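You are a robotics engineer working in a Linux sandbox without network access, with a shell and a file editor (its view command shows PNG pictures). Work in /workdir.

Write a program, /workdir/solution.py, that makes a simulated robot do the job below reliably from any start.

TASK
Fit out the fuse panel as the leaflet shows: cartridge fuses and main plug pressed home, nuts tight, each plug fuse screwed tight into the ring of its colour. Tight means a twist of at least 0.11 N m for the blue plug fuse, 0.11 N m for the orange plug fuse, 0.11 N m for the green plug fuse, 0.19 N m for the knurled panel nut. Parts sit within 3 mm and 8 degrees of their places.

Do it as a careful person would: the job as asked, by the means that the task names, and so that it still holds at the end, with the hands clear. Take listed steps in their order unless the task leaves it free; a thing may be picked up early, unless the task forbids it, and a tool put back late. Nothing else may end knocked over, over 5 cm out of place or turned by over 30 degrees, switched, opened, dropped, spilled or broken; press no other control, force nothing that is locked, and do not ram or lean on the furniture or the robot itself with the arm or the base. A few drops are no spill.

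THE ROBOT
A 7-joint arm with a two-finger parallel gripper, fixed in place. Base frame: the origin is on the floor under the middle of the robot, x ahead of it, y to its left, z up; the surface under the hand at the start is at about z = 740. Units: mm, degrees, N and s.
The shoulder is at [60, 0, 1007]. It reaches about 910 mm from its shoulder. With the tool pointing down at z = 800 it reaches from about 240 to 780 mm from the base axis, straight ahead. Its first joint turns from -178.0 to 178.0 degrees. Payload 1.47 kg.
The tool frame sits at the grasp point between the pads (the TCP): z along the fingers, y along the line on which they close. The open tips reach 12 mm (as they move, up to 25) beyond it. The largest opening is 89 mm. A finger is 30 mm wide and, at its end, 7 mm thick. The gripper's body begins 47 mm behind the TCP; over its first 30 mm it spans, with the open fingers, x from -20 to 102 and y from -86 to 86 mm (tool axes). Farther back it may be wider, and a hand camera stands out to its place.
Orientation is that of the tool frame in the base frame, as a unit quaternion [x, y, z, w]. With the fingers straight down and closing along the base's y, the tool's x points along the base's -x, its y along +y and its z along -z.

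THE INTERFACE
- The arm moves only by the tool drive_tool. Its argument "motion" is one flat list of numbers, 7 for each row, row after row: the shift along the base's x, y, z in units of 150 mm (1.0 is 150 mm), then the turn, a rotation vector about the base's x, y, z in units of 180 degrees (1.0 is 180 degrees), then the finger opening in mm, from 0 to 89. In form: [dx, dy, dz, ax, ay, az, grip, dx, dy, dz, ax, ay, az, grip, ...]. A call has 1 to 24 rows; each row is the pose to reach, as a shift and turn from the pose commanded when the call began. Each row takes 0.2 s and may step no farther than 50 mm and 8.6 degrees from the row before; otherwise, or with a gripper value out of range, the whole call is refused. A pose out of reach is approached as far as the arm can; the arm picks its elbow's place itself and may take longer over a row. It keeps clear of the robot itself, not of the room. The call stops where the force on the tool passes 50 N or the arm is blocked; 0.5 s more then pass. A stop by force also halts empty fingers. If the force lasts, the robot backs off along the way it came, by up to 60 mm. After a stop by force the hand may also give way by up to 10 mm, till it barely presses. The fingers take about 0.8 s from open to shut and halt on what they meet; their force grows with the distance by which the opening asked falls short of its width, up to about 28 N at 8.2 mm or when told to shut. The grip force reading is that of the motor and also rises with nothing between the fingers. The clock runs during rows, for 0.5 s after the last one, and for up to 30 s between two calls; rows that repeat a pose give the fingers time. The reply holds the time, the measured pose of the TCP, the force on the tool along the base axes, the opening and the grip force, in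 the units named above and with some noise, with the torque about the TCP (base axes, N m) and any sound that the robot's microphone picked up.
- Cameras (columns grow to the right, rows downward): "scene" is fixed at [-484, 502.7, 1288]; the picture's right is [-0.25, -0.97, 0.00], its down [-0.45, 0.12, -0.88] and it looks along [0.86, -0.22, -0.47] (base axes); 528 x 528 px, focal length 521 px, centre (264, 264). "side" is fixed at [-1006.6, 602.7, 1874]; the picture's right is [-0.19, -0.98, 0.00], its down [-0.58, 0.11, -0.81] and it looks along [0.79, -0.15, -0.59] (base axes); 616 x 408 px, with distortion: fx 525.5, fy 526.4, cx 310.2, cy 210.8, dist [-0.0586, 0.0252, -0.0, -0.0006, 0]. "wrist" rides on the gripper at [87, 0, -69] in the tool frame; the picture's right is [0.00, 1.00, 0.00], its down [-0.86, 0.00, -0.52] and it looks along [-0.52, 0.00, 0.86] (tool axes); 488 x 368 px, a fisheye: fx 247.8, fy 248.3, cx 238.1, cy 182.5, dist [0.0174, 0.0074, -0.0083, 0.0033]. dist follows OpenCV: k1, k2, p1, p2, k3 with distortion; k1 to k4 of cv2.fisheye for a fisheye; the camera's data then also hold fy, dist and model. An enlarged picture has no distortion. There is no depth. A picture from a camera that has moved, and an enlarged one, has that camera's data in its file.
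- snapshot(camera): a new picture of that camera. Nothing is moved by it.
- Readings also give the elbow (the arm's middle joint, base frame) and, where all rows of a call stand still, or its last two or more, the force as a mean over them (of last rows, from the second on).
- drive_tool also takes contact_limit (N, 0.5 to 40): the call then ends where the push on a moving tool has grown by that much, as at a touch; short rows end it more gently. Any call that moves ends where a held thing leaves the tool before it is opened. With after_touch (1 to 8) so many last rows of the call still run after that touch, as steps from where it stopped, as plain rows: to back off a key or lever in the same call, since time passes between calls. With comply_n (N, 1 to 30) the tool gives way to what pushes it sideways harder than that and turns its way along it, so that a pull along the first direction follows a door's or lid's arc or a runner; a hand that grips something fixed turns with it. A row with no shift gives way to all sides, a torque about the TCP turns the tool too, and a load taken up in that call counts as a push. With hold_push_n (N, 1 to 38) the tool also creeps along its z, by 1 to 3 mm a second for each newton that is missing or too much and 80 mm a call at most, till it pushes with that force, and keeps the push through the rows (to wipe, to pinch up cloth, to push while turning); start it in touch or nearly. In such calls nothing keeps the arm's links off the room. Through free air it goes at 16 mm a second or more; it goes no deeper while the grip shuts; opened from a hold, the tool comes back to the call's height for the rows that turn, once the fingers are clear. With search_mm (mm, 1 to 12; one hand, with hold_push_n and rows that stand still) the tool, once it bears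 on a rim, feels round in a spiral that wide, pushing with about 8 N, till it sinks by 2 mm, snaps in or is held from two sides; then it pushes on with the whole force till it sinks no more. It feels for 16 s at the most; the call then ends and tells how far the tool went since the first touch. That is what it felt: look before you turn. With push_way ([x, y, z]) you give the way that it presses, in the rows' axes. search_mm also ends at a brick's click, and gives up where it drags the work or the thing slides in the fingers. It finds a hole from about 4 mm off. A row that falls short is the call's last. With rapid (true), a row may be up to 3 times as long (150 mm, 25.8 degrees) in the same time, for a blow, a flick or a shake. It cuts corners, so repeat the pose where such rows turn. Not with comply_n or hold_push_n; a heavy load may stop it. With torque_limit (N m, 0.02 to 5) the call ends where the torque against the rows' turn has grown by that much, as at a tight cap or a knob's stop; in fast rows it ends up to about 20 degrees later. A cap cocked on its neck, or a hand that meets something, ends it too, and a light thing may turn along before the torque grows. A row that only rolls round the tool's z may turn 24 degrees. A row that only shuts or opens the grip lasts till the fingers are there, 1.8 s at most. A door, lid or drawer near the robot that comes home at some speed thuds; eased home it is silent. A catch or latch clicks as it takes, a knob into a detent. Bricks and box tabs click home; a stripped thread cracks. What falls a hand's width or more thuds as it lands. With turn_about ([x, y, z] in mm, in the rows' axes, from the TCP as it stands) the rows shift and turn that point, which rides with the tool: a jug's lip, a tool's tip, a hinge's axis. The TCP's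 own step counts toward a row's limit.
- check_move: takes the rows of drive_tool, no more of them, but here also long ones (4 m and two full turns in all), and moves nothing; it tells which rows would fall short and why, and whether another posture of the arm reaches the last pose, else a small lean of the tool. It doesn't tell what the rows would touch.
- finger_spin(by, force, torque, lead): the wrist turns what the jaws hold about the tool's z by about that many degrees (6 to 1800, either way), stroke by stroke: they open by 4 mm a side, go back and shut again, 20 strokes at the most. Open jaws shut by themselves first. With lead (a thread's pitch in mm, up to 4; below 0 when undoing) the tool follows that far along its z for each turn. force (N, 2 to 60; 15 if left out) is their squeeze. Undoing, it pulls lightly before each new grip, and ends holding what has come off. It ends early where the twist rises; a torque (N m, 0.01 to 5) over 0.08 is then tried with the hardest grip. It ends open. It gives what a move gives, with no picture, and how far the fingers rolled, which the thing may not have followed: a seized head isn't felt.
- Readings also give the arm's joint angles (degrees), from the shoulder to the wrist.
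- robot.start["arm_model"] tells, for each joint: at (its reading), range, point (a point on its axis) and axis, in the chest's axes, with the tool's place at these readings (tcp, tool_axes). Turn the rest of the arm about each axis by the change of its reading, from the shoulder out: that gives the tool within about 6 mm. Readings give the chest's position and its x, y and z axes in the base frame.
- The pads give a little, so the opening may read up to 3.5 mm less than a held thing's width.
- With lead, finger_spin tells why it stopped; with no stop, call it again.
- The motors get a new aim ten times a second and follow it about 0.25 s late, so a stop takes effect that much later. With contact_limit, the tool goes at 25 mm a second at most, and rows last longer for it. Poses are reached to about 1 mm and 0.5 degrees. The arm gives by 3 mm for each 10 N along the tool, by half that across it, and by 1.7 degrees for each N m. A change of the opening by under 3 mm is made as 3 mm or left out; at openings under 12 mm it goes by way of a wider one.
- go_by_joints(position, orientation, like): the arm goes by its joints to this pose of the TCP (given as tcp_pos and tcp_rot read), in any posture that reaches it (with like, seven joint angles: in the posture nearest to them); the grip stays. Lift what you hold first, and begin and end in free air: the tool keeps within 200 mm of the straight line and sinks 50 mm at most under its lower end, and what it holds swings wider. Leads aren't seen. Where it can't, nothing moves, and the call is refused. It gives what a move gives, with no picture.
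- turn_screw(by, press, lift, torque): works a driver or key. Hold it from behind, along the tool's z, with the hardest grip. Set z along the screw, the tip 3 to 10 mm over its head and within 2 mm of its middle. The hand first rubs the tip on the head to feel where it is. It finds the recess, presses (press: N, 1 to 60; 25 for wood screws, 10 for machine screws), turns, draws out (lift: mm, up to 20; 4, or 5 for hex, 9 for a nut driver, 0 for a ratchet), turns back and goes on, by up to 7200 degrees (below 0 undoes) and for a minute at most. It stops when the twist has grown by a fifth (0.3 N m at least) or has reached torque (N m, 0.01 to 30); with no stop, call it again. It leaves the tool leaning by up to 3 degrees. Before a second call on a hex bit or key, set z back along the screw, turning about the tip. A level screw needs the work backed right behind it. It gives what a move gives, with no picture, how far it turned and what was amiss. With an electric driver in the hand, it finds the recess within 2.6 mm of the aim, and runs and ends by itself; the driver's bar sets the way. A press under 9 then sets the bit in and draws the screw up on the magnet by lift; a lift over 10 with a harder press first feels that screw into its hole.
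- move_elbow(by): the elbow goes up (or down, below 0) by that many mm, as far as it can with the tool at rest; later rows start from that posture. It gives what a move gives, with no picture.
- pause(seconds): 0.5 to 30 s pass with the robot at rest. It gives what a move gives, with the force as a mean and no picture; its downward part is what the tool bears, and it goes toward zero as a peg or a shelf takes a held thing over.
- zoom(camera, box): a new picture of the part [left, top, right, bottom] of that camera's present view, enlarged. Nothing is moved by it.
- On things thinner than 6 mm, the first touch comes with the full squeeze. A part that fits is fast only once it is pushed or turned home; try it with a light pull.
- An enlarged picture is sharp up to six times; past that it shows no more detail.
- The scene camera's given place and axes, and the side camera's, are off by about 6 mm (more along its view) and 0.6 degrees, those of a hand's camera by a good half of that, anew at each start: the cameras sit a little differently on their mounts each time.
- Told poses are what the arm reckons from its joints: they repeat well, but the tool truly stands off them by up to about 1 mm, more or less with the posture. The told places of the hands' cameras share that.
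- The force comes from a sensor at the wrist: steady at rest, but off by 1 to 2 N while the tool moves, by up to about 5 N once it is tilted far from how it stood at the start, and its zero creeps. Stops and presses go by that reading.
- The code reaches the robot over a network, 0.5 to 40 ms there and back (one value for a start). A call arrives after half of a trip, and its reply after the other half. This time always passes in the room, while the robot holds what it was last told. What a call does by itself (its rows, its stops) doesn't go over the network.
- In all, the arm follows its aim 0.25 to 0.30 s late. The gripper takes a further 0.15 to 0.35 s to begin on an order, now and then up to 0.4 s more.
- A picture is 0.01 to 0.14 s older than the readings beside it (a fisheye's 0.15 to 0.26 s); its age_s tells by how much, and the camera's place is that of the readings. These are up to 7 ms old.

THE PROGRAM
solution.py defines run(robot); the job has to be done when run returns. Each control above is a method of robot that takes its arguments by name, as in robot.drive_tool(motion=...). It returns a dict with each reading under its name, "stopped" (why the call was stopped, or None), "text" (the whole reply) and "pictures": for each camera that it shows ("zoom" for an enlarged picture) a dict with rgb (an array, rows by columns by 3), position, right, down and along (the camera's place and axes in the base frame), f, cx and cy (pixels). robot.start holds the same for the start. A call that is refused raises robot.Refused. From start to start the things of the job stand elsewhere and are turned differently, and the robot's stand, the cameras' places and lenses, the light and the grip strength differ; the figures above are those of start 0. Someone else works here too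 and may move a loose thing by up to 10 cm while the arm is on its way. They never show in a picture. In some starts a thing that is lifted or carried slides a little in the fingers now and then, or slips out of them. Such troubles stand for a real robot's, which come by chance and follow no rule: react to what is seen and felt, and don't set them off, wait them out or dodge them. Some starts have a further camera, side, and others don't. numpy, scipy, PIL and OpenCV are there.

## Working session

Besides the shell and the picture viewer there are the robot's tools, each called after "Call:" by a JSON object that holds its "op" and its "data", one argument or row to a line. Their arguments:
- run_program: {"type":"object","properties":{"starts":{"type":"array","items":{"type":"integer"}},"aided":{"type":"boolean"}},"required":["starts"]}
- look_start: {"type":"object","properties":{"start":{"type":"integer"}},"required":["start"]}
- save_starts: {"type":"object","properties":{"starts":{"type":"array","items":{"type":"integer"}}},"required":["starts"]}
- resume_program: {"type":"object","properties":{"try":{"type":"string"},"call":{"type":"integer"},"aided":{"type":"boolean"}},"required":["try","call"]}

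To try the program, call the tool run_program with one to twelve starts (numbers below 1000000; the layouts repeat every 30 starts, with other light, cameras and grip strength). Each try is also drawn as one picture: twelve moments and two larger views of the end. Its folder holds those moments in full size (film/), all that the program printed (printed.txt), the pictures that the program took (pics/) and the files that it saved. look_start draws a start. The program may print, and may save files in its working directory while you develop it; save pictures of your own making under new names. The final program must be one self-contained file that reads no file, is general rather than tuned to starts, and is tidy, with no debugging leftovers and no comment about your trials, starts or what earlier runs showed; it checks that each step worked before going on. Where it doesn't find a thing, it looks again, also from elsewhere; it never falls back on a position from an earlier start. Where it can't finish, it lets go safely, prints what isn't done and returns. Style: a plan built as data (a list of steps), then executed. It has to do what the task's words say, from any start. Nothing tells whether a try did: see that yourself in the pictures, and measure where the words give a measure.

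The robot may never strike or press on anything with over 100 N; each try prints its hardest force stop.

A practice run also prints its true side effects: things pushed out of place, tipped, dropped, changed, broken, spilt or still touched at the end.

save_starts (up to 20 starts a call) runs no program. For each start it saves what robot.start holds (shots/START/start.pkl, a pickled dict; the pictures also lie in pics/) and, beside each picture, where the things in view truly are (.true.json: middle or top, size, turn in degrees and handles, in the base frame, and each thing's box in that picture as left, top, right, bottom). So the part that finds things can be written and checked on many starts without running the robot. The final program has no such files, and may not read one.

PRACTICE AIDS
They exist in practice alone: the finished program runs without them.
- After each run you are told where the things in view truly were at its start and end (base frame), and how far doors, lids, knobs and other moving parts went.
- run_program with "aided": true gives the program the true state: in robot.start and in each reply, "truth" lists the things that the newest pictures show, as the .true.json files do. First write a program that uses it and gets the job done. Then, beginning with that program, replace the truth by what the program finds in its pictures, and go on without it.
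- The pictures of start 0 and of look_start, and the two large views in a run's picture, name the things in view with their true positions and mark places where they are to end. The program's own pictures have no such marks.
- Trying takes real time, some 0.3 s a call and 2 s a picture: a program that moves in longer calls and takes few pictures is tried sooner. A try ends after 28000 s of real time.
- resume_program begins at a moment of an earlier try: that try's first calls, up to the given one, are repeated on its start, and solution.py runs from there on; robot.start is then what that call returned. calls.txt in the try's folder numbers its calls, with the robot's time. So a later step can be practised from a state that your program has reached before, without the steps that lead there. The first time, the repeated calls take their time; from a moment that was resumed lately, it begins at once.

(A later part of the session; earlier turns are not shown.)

View /workdir/pics/t.png

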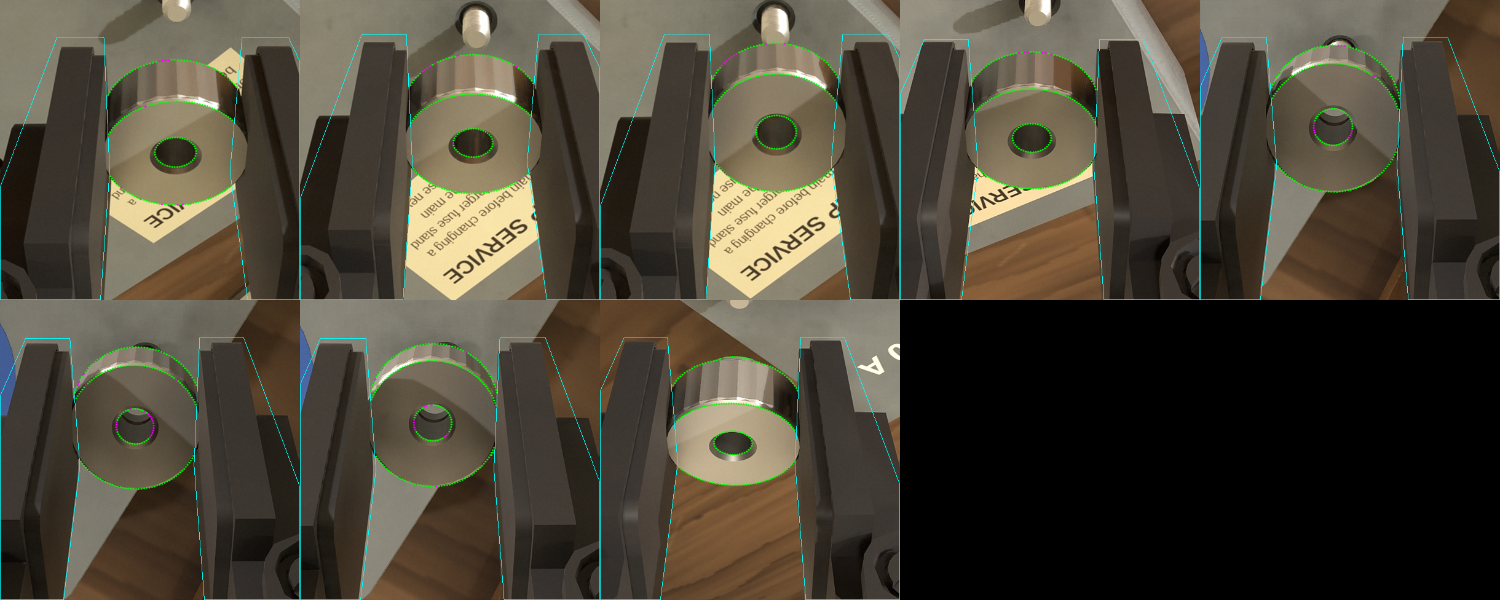

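```bash
cd /workdir; ls; wc -l src/*; cat src/a_geometry.py src/b_shapes.py
```

```text
dev
mont.py
pics
runs
shots
solution.py
src
start0
   93 src/a_geometry.py
  157 src/b_shapes.py
  380 src/c_vision.py
  118 src/d_parts.py
  234 src/e_motion.py
  147 src/f_bench.py
  394 src/g_handling.py
  297 src/h_fitting.py
   77 src/z_dev.py
 1897 total
"""Fit out the fuse panel: cartridge fuses, cover, nuts, plug fuses, main plug.

Lengths are in mm and angles in degrees. A pose is a 4 x 4 matrix in the base frame.
"""
import itertools
from dataclasses import dataclass, replace
from functools import cache, cached_property
from typing import Optional, Union

import cv2
import numpy as np
from scipy.ndimage import map_coordinates
from scipy.spatial.transform import Rotation
from scipy.stats import siegelslopes

BENCH = 740.0
UP = np.array([0.0, 0.0, 1.0])


class Trouble(Exception):
    """An attempt did not work out."""


# ---------------------------------------------------------------- geometry

def frame(at=(0, 0, 0), axes=None):
    pose = np.eye(4)
    pose[:3, 3] = at
    if axes is not None:
        pose[:3, :3] = axes
    return pose


def shift(x=0.0, y=0.0, z=0.0):
    return frame((x, y, z))


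def spin(x=0.0, y=0.0, z=0.0):
    """The turn by this rotation vector."""
    return frame(axes=cv2.Rodrigues(np.radians([x, y, z]))[0])


def nudge(six):
    return shift(*six[:3]) @ spin(*six[3:])


def inverse(pose):
    return np.linalg.inv(pose)


def carry(pose, points):
    return np.asarray(points, float) @ pose[:3, :3].T + pose[:3, 3]


def turned(pose, turn):
    """The pose after a turn, given in base axes, about its own origin."""
    return frame(pose[:3, 3], turn[:3, :3] @ pose[:3, :3])


def turn_between(old, new):
    return Rotation.from_matrix(new[:3, :3] @ old[:3, :3].T).as_rotvec(degrees=True)


def unit(vector):
    return vector / np.maximum(np.linalg.norm(vector, axis=-1, keepdims=True), 1e-9)


def angle(a, b):
    return np.degrees(np.arccos(np.clip(np.sum(unit(a) * unit(b), axis=-1), -1, 1)))


def swing(a, b):
    """The shortest turn that takes direction a to direction b."""
    return spin(*unit(np.cross(a, b)) * angle(a, b))


def bearing(vector):
    return np.degrees(np.arctan2(vector[1], vector[0]))


def wrap(degrees):
    return (degrees + 180) % 360 - 180


def apart(a, b):
    return np.linalg.norm(a[:3, 3] - b[:3, 3])


def ramp(value, low, high):
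    return np.clip((value - low) / (high - low), 0, 1)


DOWN = spin(x=180)


# ---------------------------------------------------------------- shapes
# A shape is a list of convex pieces (look, corner points), painted in this order.

def lathe(*profile, at=(0, 0), sides=32):
    """A body of revolution through these (radius, height) pairs."""
    turn = np.arange(sides) * 2 * np.pi / sides
    return np.vstack([np.c_[at[0] + r * np.cos(turn), at[1] + r * np.sin(turn), np.full(sides, z)]
                      for r, z in profile])


def slab(xs, ys, zs, corner=0.0):
    """A box between these bounds, its upright edges rounded by `corner`."""
    if not corner:
        return np.array(list(itertools.product(xs, ys, zs)), float)
    centres = itertools.product((xs[0] + corner, xs[1] - corner), (ys[0] + corner, ys[1] - corner))
    return np.vstack([lathe(*[(corner, z) for z in zs], at=c, sides=12) for c in centres])


def scatter(solid, spacing):
    """Points all over a convex solid, about this far apart."""
    corners = solid[np.unique(np.round(solid / spacing * 1.5), axis=0, return_index=True)[1]]
    shares = np.linspace(0, 1, int(np.ptp(solid, axis=0).max() / spacing * 1.5) + 2)[:, None, None, None]
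    points = np.vstack([corners, (corners + shares * (corners[:, None] - corners)).reshape(-1, 3)])
    kept = np.unique(np.round(points / spacing), axis=0, return_index=True)[1]
    return np.vstack([corners, points[kept[kept >= len(corners)]]])


def moved(shape, pose, plain=False):
    return [(None if plain else look, carry(pose, points)) for look, points in shape]


def standing_on(look, shape, margin):
    """The shape with a rim of its surroundings."""
    points = np.vstack([points for _, points in shape])
    low, high = points.min(0) - margin, points.max(0) + margin
    return [(look, slab((low[0], high[0]), (low[1], high[1]), (0,)))] + shape


SOCKETS = [(35, 32), (90, 32), (35, -32), (90, -32)]
STUDS = [(-137, 0), (137, 0)]
CLIPS = [(-96.6, 26.1), (-96.6, -26.1)]
MAIN_SOCKET = (-45, 0)
RIM, SOCKET_TOP, COVER_TOP, STUD_TOP = 34.0, 36.0, 37.0, 45.5

PANEL_CASE = [
    ('grey', slab((-151.7, 151.7), (-65.8, 65.8), (0, RIM), 6)),
    ('dark', slab((-149.5, 149.5), (-63.2, 63.2), (RIM - 0.3,), 3)),
    ('light', slab((11, 114.2), (-57.9, 57.9), (4, 15))),
    *[('copper', carry(shift(x, y) @ spin(z=turn), np.vstack([slab((14, 29), (-10.1, 10.1), (10, 15)),
                                                              slab((17, 29), (-10.1, 10.1), (25.5,))])))
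      for x, y in CLIPS for turn in (0, 180)],
    *[(None, lathe((18.7, 15), (18.7, SOCKET_TOP), at=at)) for at in SOCKETS],
    (None, lathe((22, 10), (22, SOCKET_TOP), at=MAIN_SOCKET)),
]
PANEL_TOPS = [
    *[piece for at in SOCKETS for piece in (('light', lathe((18.9, SOCKET_TOP), at=at)),
                                            ('dark', lathe((13.4, SOCKET_TOP - 1), at=at)))],
    (None, lathe((22, SOCKET_TOP), at=MAIN_SOCKET)),
    *[('dark', lathe((3.1, SOCKET_TOP + 0.6), at=(MAIN_SOCKET[0], y))) for y in (-11, 11)],
    *[(None, lathe((6, RIM), (3, STUD_TOP), at=at)) for at in STUDS],
]
PANEL = PANEL_CASE + PANEL_TOPS
PANEL_SOLIDS = [
    slab((-152, 152), (-66, 66), (0, 10)),
    *[slab((-152, 152), (63 * side, 66 * side), (0, RIM)) for side in (-1, 1)],
    *[slab((149 * side, 152 * side), (-66, 66), (0, RIM)) for side in (-1, 1)],
    *[points for _, points in PANEL[2:]],
]

COVER_PLATE = [
    ('grey', slab((-152.1, 152.1), (-66.1, 66.1), (0, 3), 6)),
    ('light', slab((-130.3, -73.3), (20, 56.2), (3,))),
    *[piece for at in SOCKETS for piece in (('ring', lathe((25.9, 3), at=at)), (None, lathe((21.5, 3), at=at)))],
    (None, lathe((23.5, 3), at=MAIN_SOCKET)),
]
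HANDLE_X = -3.5
COVER_HANDLE = [('black', slab((HANDLE_X - 4.8, HANDLE_X + 4.8), (-21.5, 21.5), (3, 22.5)))]
COVER = COVER_PLATE + COVER_HANDLE

CARTRIDGE = [
    ('brass', lathe((6.6, -25.3), (7, -24.7), (7, -13.3))),
    ('red', lathe((6.6, -13.3), (6.6, 13.3))),
    ('brass', lathe((7, 13.3), (7, 24.7), (6.6, 25.3))),
]
NUT = [
    ('dark', lathe((3.3, -7.3))),
    ('steel', lathe((7.5, -7.3), (7.5, -2.3))),
    ('steel', lathe((12.2, -2.3), (12.2, 6), (11.6, 7.3))),
    ('polish', lathe((11.7, 7.2))),
    ('dark', lathe((3.35, 6.4))),
]
MAIN_PLUG = [
    *[('copper', lathe((2, -22), (3, -21), (3, -7), at=(x, 0), sides=12)) for x in (-11, 11)],
    ('black', lathe((21.5, -7), (21.5, 1.3), (20, 2.8))),
    ('red', np.vstack([slab((-18.8, 18.8), (-5.9, 5.9), (2.8, 20.5), 2),
                       slab((-17.3, 17.3), (-4.4, 4.4), (22.2,), 1)])),
]


def plug_fuse(colour):
    return [('brass', lathe((7, -18), (13, -12), (13, 3.8))),
            (colour, lathe((16.3, 3.8), (16.3, 16.5), (15.1, 18))),
            ('label', lathe((9.6, 18.3)))]


BOARD = [
    ('pine', slab((-58, 58), (-125, 125), (0, 8))),
    (None, slab((-31, 31), (61, 121), (0, 24))),
    *[('dark', lathe((3.5, 24), at=(0, y))) for y in (80, 102)],
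    *[(None, slab(xs, (y - 10, y + 10), (0, 14))) for y in (18.5, -29) for xs in ((-24, -15), (15, 24))],
]
BOARD_SIGN = [(None, slab((-50, 50), (-70, 60), (0,))),
              *[piece for y in (18.5, -29) for piece in moved(CARTRIDGE, shift(0, y, 21) @ spin(y=90))]]
BLOCK = [
    ('pine', slab((-58, 58), (-62, 62), (0, 22))),
    *[('dark', lathe((13.5, 22), at=at)) for at in itertools.product((-30, 30), (-32, 32))],
]
CARTON = [('navy', slab((-42.5, 42.5), (-20, 20), (0, 19))), ('light', slab((-37, 37), (-14, 14), (19,)))]
LEAFLET = [('label', np.vstack([slab((-210, 210), (0,), (0,)), slab((-210, 210), (134,), (265,))]))]
LEAFLET_FOOT = [('grey', slab((-207, 207), (0, 16), (0,))), ('wood', slab((-230, 230), (-18, -2), (0,)))]
LEAFLET_BODY = np.vstack([LEAFLET[0][1], slab((-210, 210), (193,), (0,))])
LEAFLET_SOLIDS = [slab((-212, 212), (y - 2, 195), (2 * y + 10,)) for y in range(0, 135, 5)]


def tip_reach(opening):
    """How far the fingertips stand beyond the TCP."""
    return np.sqrt(55 ** 2 - (opening / 2 - 9.03) ** 2) - 30.04


def finger_solids(opening):
    inner, tip = opening / 2, tip_reach(opening)
    knee_y, knee_z = 55 + 0.35 * opening, -45 - 0.28 * opening
    pad = np.vstack([slab((-15, 15), (inner, inner + 7), (tip,)),
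                     slab((-15, 15), (inner, inner + 11), (tip - 38,))])
    link = np.vstack([slab((-13, 13), (inner + 2, inner + 18), (tip - 40,)),
                      slab((-13, 13), (knee_y,), (knee_z - 8, knee_z + 8)),
                      slab((-13, 13), (15,), (-70,))])
    return [solid * (1, side, 1) for solid in (pad, link) for side in (-1, 1)]


PALM = np.vstack([slab((-23, 23), (-51, 51), (-47,)), slab((-27, 27), (-51, 51), (-75,))])
HAND_SOLIDS = [
    np.vstack([slab((-23, 23), (-51, 51), (-47,)), slab((-37, 37), (-51, 51), (-152,))]),
    slab((-57, -34), (-18, 18), (-122, -83)),
    slab((30, 110), (-14, 14), (-102, -64)),
    slab((-50, 50), (-52, 52), (-300, -170)),
]


@cache
def hand_cloud(opening):
    """Points on the two pads, and on the rest of the hand."""
    fingers = finger_solids(opening)
    return (np.vstack([scatter(solid, 6) for solid in fingers[:2]]),
            np.vstack([scatter(solid, 22) for solid in fingers[2:] + HAND_SOLIDS]))
```

```bash
cd /workdir; cat src/c_vision.py
```

```text
# ---------------------------------------------------------------- vision
# A look rates each pixel from 0 to 1 by its log colour, taken relative to the bench's wood:
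# u is red over green, v is blue over green, l is brightness.

def plainness(u, v):
    return ramp(v - u, 0.2, 0.36) * ramp(v - u, 0.95, 0.75) * ramp(u + v, -0.45, -0.25)


LOOKS = {
    'blue': lambda u, v, l: ramp(v - u, 0.8, 1.05),
    'green': lambda u, v, l: ramp(-u - v / 2, 0.4, 0.6) * ramp(v, 0.3, 0.1),
    'orange': lambda u, v, l: ramp(u, 0.15, 0.27) * ramp(v, -0.2, -0.35),
    'red': lambda u, v, l: ramp(u, 0.22, 0.4) * ramp(v, -0.22, -0.08),
    'copper': lambda u, v, l: ramp(u, 0.12, 0.25) * ramp(v, 0.05, -0.08),
    'brass': lambda u, v, l: ramp(v + 1.3 * u, -0.18, -0.35) * ramp(np.abs(u), 0.33, 0.2),
    'grey': lambda u, v, l: plainness(u, v),
    'steel': lambda u, v, l: plainness(u, v) * ramp(l, -0.55, -0.15),
    'polish': lambda u, v, l: plainness(u, v) * ramp(l, -0.35, 0.15),
    'black': lambda u, v, l: ramp(v - u, 0.12, 0.28) * ramp(l, -0.05, -0.4),
    'label': lambda u, v, l: ramp(v - u, 0.1, 0.25) * ramp(v - u, 0.95, 0.75) * ramp(u, -0.6, -0.45),
    'light': lambda u, v, l: ramp(v - u, 0.1, 0.25) * ramp(l, 0.1, 0.45),
    'dark': lambda u, v, l: ramp(l, 0.1, -0.35),
    'wood': lambda u, v, l: ramp(np.abs(v - u + 0.05), 0.4, 0.25) * ramp(np.abs(v + 1.3 * u), 0.3, 0.2),
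    'pine': lambda u, v, l: ramp(v - u, 0.25, 0.1) * ramp(l, -0.25, 0.15),
    'navy': lambda u, v, l: ramp(v - u, 0.6, 0.85),
    'foreign': lambda *colour: 1 - np.maximum(LOOKS['wood'](*colour), LOOKS['pine'](*colour)),
    'shine': lambda u, v, l: plainness(u, v) * ramp(l - v + u, -0.8, 0.8),
    'pale': lambda u, v, l: ramp(l + v - u, -1, 2),
    'ring': lambda *colour: np.max([LOOKS[name](*colour) for name in COLOURS], axis=0),
}
COLOURS = ('blue', 'orange', 'green')
SHADES = {'light': 1, 'dark': -1}
FAINT = {'steel': 0.6, 'polish': 1.0, 'pine': 0.5, 'black': 0.3}


def log_colour(rgb):
    return np.log(np.asarray(rgb, np.float32) + 6)


class Eye:
    """What is known of one camera: the error of its told place and how wood looks to it."""

    def __init__(self, picture):
        self.fix = np.eye(4)
        self.learn_wood(picture['rgb'].reshape(-1, 3))

    def learn_wood(self, pixels):
        colour = log_colour(pixels)
        self.wood = log_colour((100, 72, 46))
        for radius in (0.2, 0.15, 0.12):
            off = colour - self.wood
            woody = (np.hypot(off[:, 0] - off[:, 1], off[:, 2] - off[:, 1]) < radius) & (np.abs(off[:, 1]) < 0.6)
            if woody.any():
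                self.wood = np.median(colour[woody], axis=0)


class View:
    """One picture; `cover` holds the solids that hide parts of it."""

    def __init__(self, picture, eye, cover=()):
        self.picture, self.eye, self.cover = picture, eye, list(cover)
        self.size = picture['rgb'].shape[:2]
        self.focal = np.array([picture['f'], picture.get('fy', picture['f'])])
        self.centre = np.array([picture['cx'], picture['cy']]) - 0.5
        self.fisheye = picture.get('model') == 'fisheye'
        axes = np.array([picture['right'], picture['down'], picture['along']]).T
        self.told = frame(picture['position'], Rotation.from_matrix(axes).as_matrix())
        self.smooth = cv2.GaussianBlur(picture['rgb'].astype(np.float32), (0, 0), 0.8)
        self.maps = {}

    @property
    def pose(self):
        return self.told @ self.eye.fix

    def project(self, points, told=False):
        local = carry(inverse(self.told if told else self.pose), points)
        flat, depth = local[..., :2], local[..., 2:]
        if not self.fisheye:
            return flat / np.maximum(depth, 1.0) * self.focal + self.centre
        off = np.arctan2(np.linalg.norm(flat, axis=-1, keepdims=True), depth)
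        bent = off * np.polyval([*self.picture['dist'][::-1], 1], np.minimum(off, 1.3) ** 2)
        return unit(flat) * bent * self.focal + self.centre

    def ray(self, pixel):
        return unit(self.pose[:3, :3] @ np.r_[(pixel - self.centre) / self.focal, 1])

    def pixels_per_mm(self, point):
        return self.focal[0] / np.linalg.norm(point - self.pose[:3, 3])

    def look(self, name):
        if name not in self.maps:
            colour = log_colour(self.smooth) - self.eye.wood
            red, green, blue = np.moveaxis(colour, 2, 0)
            self.maps[name] = LOOKS[name](red - green, blue - green, colour.mean(2)).astype(np.float32)
        return self.maps[name]

    def seen(self):
        """1 where the picture shows the room, 0 where it is hidden or blank."""
        hidden = (paint([self.project(solid) for solid in self.cover], self.size) > 0).astype(np.uint8)
        if self.fisheye:
            rows, columns = np.indices(self.size)
            hidden[np.hypot(columns - self.centre[0], rows - self.centre[1]) > 1.02 * self.focal[0]] = 1
        return 1 - cv2.dilate(hidden, np.ones((7, 7), np.uint8)).astype(np.float32)


class Chart:
    """Several views laid out on one level plane, as if seen from straight above."""

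    def __init__(self, views, plane, half, step):
        self.views, self.plane, self.step = views, plane, step
        xs, ys = np.meshgrid(*[np.arange(-h, h + step / 2, step) for h in half])
        self.points = carry(plane, np.dstack([xs, ys, 0 * xs]))
        self.sources = [view.project(self.points).astype(np.float32) for view in views]
        self.weights = [self.lay(view.seen(), source) * unit(view.pose[:3, 3] - self.points)[..., 2] ** 2
                        for view, source in zip(views, self.sources)]
        self.seen, self.maps = (sum(self.weights) > 0.02).astype(np.float32), {}

    @staticmethod
    def lay(image, source):
        return cv2.remap(image, source, None, cv2.INTER_LINEAR)

    def look(self, name):
        if name not in self.maps:
            total = sum(self.lay(view.look(name), source) * weight
                        for view, source, weight in zip(self.views, self.sources, self.weights))
            self.maps[name] = (total / (sum(self.weights) + 1e-6)).astype(np.float32)
        return self.maps[name]

    def mean(self, name, zone, least=0.7):
        """The mean of a look over the seen part of a zone, with the zone's middle at each point."""
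        total, area = (correlate(image, zone) for image in (self.look(name) * self.seen, self.seen))
        return total / np.maximum(area, least * zone.sum())

    def scores(self, shape, heading):
        """From 0 to 1 at each point: how well each of the shape's looks stands out where it should."""
        outlines = [carry(spin(z=heading), points)[:, :2] / self.step for _, points in shape]
        reach = int(np.abs(np.vstack(outlines)).max() + 2)
        labels = paint([outline + reach for outline in outlines], (2 * reach + 1,) * 2)
        contrasts = []
        for name in {look for look, _ in shape if look}:
            own = pieces_of(shape, name)[labels]
            contrasts.append(self.mean(name, own) - self.mean(name, (labels > 0) & ~own))
        return np.exp(np.mean(np.log(np.clip(contrasts, 0.02, 1)), axis=0))

    def blobs(self, marks):
        """Where round patches, each of a look and radius, stand out on all sides: (contrast, point)."""
        contrasts = []
        for name, radius in marks:
            outer = int((1.4 * radius + 10) / self.step)
            xs, ys = np.meshgrid(*[np.arange(-outer, outer + 1) * self.step] * 2)
            distance = np.hypot(xs, ys)
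            ring = (distance > 1.4 * radius + 2) & (distance <= outer * self.step)
            around = np.max([self.mean(name, ring & (side >= 0), 0.05) for side in (xs, -xs, ys, -ys)], axis=0)
            contrasts.append(self.mean(name, distance <= radius) - around)
        contrast = np.exp(np.mean(np.log(np.clip(contrasts, 0.005, 1)), axis=0))
        peaks = (contrast == cv2.dilate(contrast, np.ones((int(44 / self.step),) * 2, np.uint8))) & (contrast > 0.07)
        return list(zip(contrast[peaks], self.points[peaks]))


def best_match(charts, shape, headings):
    """The best score of a shape in charts of one plane, and its pose there."""
    found = []
    for heading in headings:
        score = np.mean([chart.scores(shape, heading) for chart in charts], axis=0)
        at = np.unravel_index(np.argmax(score), score.shape)
        found.append((score[at], frame(charts[0].points[at], charts[0].plane[:3, :3]) @ spin(z=heading)))
    return max(found, key=lambda entry: entry[0])


def pieces_of(shape, name):
    return np.array([False] + [look == name for look, _ in shape])


def paint(outlines, size):
    """A picture of piece numbers, from 1 on, with later pieces over earlier ones."""
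    labels = np.zeros(size, np.uint8)
    for number, outline in enumerate(outlines, 1):
        hull = cv2.convexHull(np.round(np.clip(outline, -2e4, 2e4) * 16).astype(np.int32))
        cv2.fillConvexPoly(labels, hull, number, shift=4)
    return labels


def stencils(shape, labels, border):
    """For each look, +1 where the shape shows it and less than 0 in a border round the shape."""
    square = np.ones((2 * border + 1,) * 2, np.uint8)
    around = (cv2.dilate(labels, square) > 0) & (labels == 0)
    rim = cv2.dilate(around.astype(np.uint8), np.ones((5, 5), np.uint8)) > 0
    for name in {look for look, _ in shape if look}:
        own = pieces_of(shape, name)[labels]
        beside = cv2.dilate((own & rim).astype(np.uint8), square) > 0
        yield name, own.astype(np.float32) - 0.5 * (around & beside).astype(np.float32)


def ordered(shape, pose, view, stacked):
    """The pieces of a stack along its own z, far ones first."""
    if not stacked:
        return shape
    level = carry(inverse(pose), view.pose[:3, 3])[2]
    return sorted(shape, key=lambda piece: -abs(level - piece[1][:, 2].mean()) - (piece[0] != 'dark') * 3)


def sample(image, pixels):
    return map_coordinates(image, [pixels[..., 1], pixels[..., 0]], order=1)


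def outline_points(view, shape, pose):
    """Points along the visible outline of each piece, with their outward normals in the picture."""
    outlines = [view.project(carry(pose, points)) for _, points in shape]
    labels, seen = paint(outlines, view.size), view.seen()
    for number, ((look, points), outline) in enumerate(zip(shape, outlines), 1):
        if look is None:
            continue
        hull = cv2.convexHull(outline.astype(np.float32), returnPoints=False)[:, 0]
        loop = np.r_[hull, hull[0]]
        run = np.r_[0, np.cumsum(np.linalg.norm(np.diff(outline[loop], axis=0), axis=1))]
        steps = np.linspace(0, run[-1], int(np.clip(run[-1] / 4, 12, 150)), endpoint=False)
        model, ahead = (np.stack([np.interp(steps + d, run, points[loop, k]) for k in range(3)], 1)
                        for d in (0.1, 0.2))
        pixels = view.project(carry(pose, model))
        normals = unit(view.project(carry(pose, ahead)) - pixels)[:, ::-1] * (1, -1)
        inside = np.all((pixels > 5) & (pixels < np.array(view.size[::-1]) - 6), axis=1)
        model, pixels, normals = model[inside], pixels[inside], normals[inside]
        inner, outer = (labels[tuple(np.round(pixels + d * normals).astype(int).T[::-1])] for d in (-1.5, 2.5))
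        alike = pieces_of(shape, look) & (look not in SHADES)
        keep = (inner == number) & (outer < number) & ~alike[outer] & (sample(seen, pixels) > 0.99)
        if keep.any():
            yield look, model[keep], pixels[keep], normals[keep]


def edge_marks(view, shape, pose, reach):
    """Pairs the shape's outline with the picture's edges that lie within `reach` mm of it."""
    span = max(1.5, reach * view.pixels_per_mm(pose[:3, 3]))
    offsets = np.arange(-np.ceil(span) - 3, np.ceil(span) + 3.1, 0.5)
    rows = [np.zeros((0, 8))]
    for look, model, pixels, normals in outline_points(view, shape, pose):
        line = pixels[:, None] + normals[:, None] * offsets[:, None]
        colour = np.sqrt(np.stack([sample(view.smooth[..., k], line) for k in range(3)], -1) + 6)
        drop = (colour[:, 4:-6] - colour[:, 6:-4])
        if look in SHADES:
            strength = SHADES[look] * drop.sum(2) / np.sqrt(3)
        else:
            member = sample(view.look(look), line)
            gate = np.maximum(ramp(member[:, :-10] - member[:, 10:], 0.1, 0.5), FAINT.get(look, 0))
            strength = np.linalg.norm(drop, axis=2) * gate
        peak = np.argmax(strength[:, 1:-1], axis=1) + 1
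        before, top, after = (strength[np.arange(len(peak)), peak + k] for k in (-1, 0, 1))
        offset = offsets[5 + peak] + 0.25 * (before - after) / np.minimum(before - 2 * top + after, -1e-6)
        weight = ramp(top, 0.12, 0.4) * (top >= np.maximum(before, after))
        offset = np.where(weight > 0, offset, 0)
        rows.append(np.c_[model, pixels + normals * offset[:, None], normals, weight])
    return np.vstack(rows)


def misses(view, pose, marks):
    return np.sum((view.project(carry(pose, marks[:, :3])) - marks[:, 3:5]) * marks[:, 5:7], axis=1)


def adjust(shape, place, views, spread, reaches, stacked=False):
    """Finds the values x, each within about its spread, for which place(x) fits the views' edges."""
    x, spread = np.zeros(len(spread)), np.array(spread, float)
    for reach in reaches:
        pose = place(x)
        marks = [edge_marks(view, ordered(shape, pose, view, stacked), pose, reach) for view in views]
        trust = np.concatenate([m[:, 7] for m in marks])
        slack = np.concatenate([np.full(len(m), max(0.5, reach * view.pixels_per_mm(pose[:3, 3]) / 3))
                                for view, m in zip(views, marks)])

        def errors(values):
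            trial = place(values)
            return np.concatenate([misses(view, trial, m) for view, m in zip(views, marks)]) / slack

        slope = np.stack([errors(x + 0.01 * step) for step in np.eye(len(x))], 1)
        error = errors(x)
        slope = (slope - error[:, None]) / 0.01
        change = np.zeros(len(x))
        for _ in range(4):
            weight = trust / (1 + (error + slope @ change) ** 2) / 4
            normal = slope.T @ (slope * weight[:, None]) + np.diag(spread ** -2)
            change = -np.linalg.solve(normal, slope.T @ (weight * error) + x / spread ** 2)
        x = x + change
    hits = (trust > 0.2) & (np.abs(error + slope @ change) < 2)
    return place(x), hits.mean() if len(hits) >= 20 else 0.0


def refine(shape, pose, views, spread, reaches=(2.5, 2, 1.2, 0.7, 0.5), stacked=False, axes=None):
    """The pose that best fits the edges, and the share of the outline that lies on an edge.

    The spread is that of a shift and a turn in `axes` (the base's if left out).
    """
    pivot = frame(pose[:3, 3], None if axes is None else axes[:3, :3])
    return adjust(shape, lambda x: pivot @ nudge(x) @ inverse(pivot) @ pose, views, spread, reaches, stacked)


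def calibrate(eye, shape, pose, views):
    """Corrects the hand camera's told place so that a known shape fits all views at once."""
    def place(x):
        eye.fix = nudge(x[6:])
        return pose @ nudge(x[:6])

    spread = (15, 15, 0.15, 0.05, 0.05, 5, 5, 5, 6, 0.5, 0.5, 0.5)
    return adjust(shape, place, views, spread, (9, 7, 5, 3, 2, 1.2, 0.8, 0.8))


def grain(image, faint):
    """The direction of the edge at each pixel, as the cosine and sine of twice its angle; 0 where there is none."""
    across, down = (np.atleast_3d(cv2.Sobel(image, cv2.CV_32F, *order)) / 8 for order in ((1, 0), (0, 1)))
    total = np.sum(across ** 2 + down ** 2, axis=2) + faint ** 2
    return np.sum(across ** 2 - down ** 2, axis=2) / total, np.sum(2 * across * down, axis=2) / total


def correlate(image, stencil):
    return cv2.filter2D(image, -1, stencil.astype(np.float32), borderType=cv2.BORDER_CONSTANT)


class Patch:
    """The part of an enlarged view around one point, scaled down for matching."""

    RESOLUTION, HALF = 1.3, 70

    def __init__(self, view, point):
        self.view, self.scale = view, self.RESOLUTION / view.pixels_per_mm(point)
        self.offset = self.HALF - view.project(point) * self.scale
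        self.seen, self.maps = self.lay(view.seen()), {}
        inner = cv2.erode(self.seen, np.ones((3, 3)))
        self.grain = [part * inner for part in grain(self.lay(np.sqrt(view.smooth + 6)), 0.3)]

    def lay(self, image):
        soft = cv2.GaussianBlur(image, (0, 0), 0.4 / self.scale)
        return cv2.warpAffine(soft, np.c_[np.eye(2) * self.scale, self.offset], (2 * self.HALF + 1,) * 2)

    def look(self, name):
        if name not in self.maps:
            self.maps[name] = (2 * self.lay(self.view.look(name)) - 1) * self.seen
        return self.maps[name]

    def match(self, shape, pose, limit):
        """The shape's best match within `limit` mm: its score, the share of its colours that agree, its ray."""
        shape = ordered(shape, pose, self.view, True)
        middle = self.view.project(pose[:3, 3])
        outlines = [(self.view.project(carry(pose, points)) - middle) * self.scale for _, points in shape]
        reach = int(np.abs(np.vstack(outlines)).max() + 4)
        labels = paint([outline + reach for outline in outlines], (2 * reach + 1,) * 2)
        colours = area = 0
        for name, stencil in stencils(shape, labels, 2):
            colours = colours + correlate(self.look(name), stencil)
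            area = area + correlate(self.seen, np.abs(stencil))
        drawing = np.dstack([labels == number for number in range(len(shape) + 1)]).astype(np.float32)
        lines = grain(cv2.GaussianBlur(drawing, (0, 0), 0.7), 0.3)
        score = colours + 3 * sum(correlate(seen, drawn) for seen, drawn in zip(self.grain, lines))
        rows, columns = np.indices(score.shape)
        x, y = middle * self.scale + self.offset
        score[np.hypot(columns - x, rows - y) > max(0.75, limit * self.RESOLUTION)] = -1e9
        at = np.unravel_index(np.argmax(score), score.shape)
        return score[at], colours[at] / max(area[at], 100), self.view.ray((at[::-1] - self.offset) / self.scale)


def meet(origins, rays, guess):
    """The point nearest to these rays; the guess settles what they leave open."""
    across = [np.eye(3) - np.outer(ray, ray) for ray in rays]
    return np.linalg.solve(sum(across) + 2e-3 * np.eye(3),
                           sum(a @ origin for a, origin in zip(across, origins)) + 2e-3 * guess)


def recognise(shape, guesses, views, limit, spread=(5, 5, 5, 12, 12, 12), axes=None):
    """The pose of a small part within `limit` mm of one of the guesses, and how well it matches, up to 1."""
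    point = guesses[0][:3, 3]
    patches = [Patch(view, point) for view in views]
    origins = [view.pose[:3, 3] for view in views]
    rough = []
    for guess in guesses:
        scores, _, rays = zip(*[patch.match(shape, guess, limit) for patch in patches])
        rough.append((sum(scores), frame(meet(origins, rays, point), guess[:3, :3])))
    fine = []
    for pose in guesses[:1] + [pose for _, pose in sorted(rough, key=lambda entry: -entry[0])[:4]]:
        pose, fit = refine(shape, pose, views, spread, (3, 2.5, 2, 1.2, 0.7, 0.5), True, axes)
        scores, shares, _ = zip(*[patch.match(shape, pose, 0.8) for patch in patches])
        fine.append((max(sum(scores), 1) * fit, pose, fit * ramp(np.mean(shares), -0.05, 0.2)))
    return max(fine, key=lambda entry: entry[0])[1:]
```

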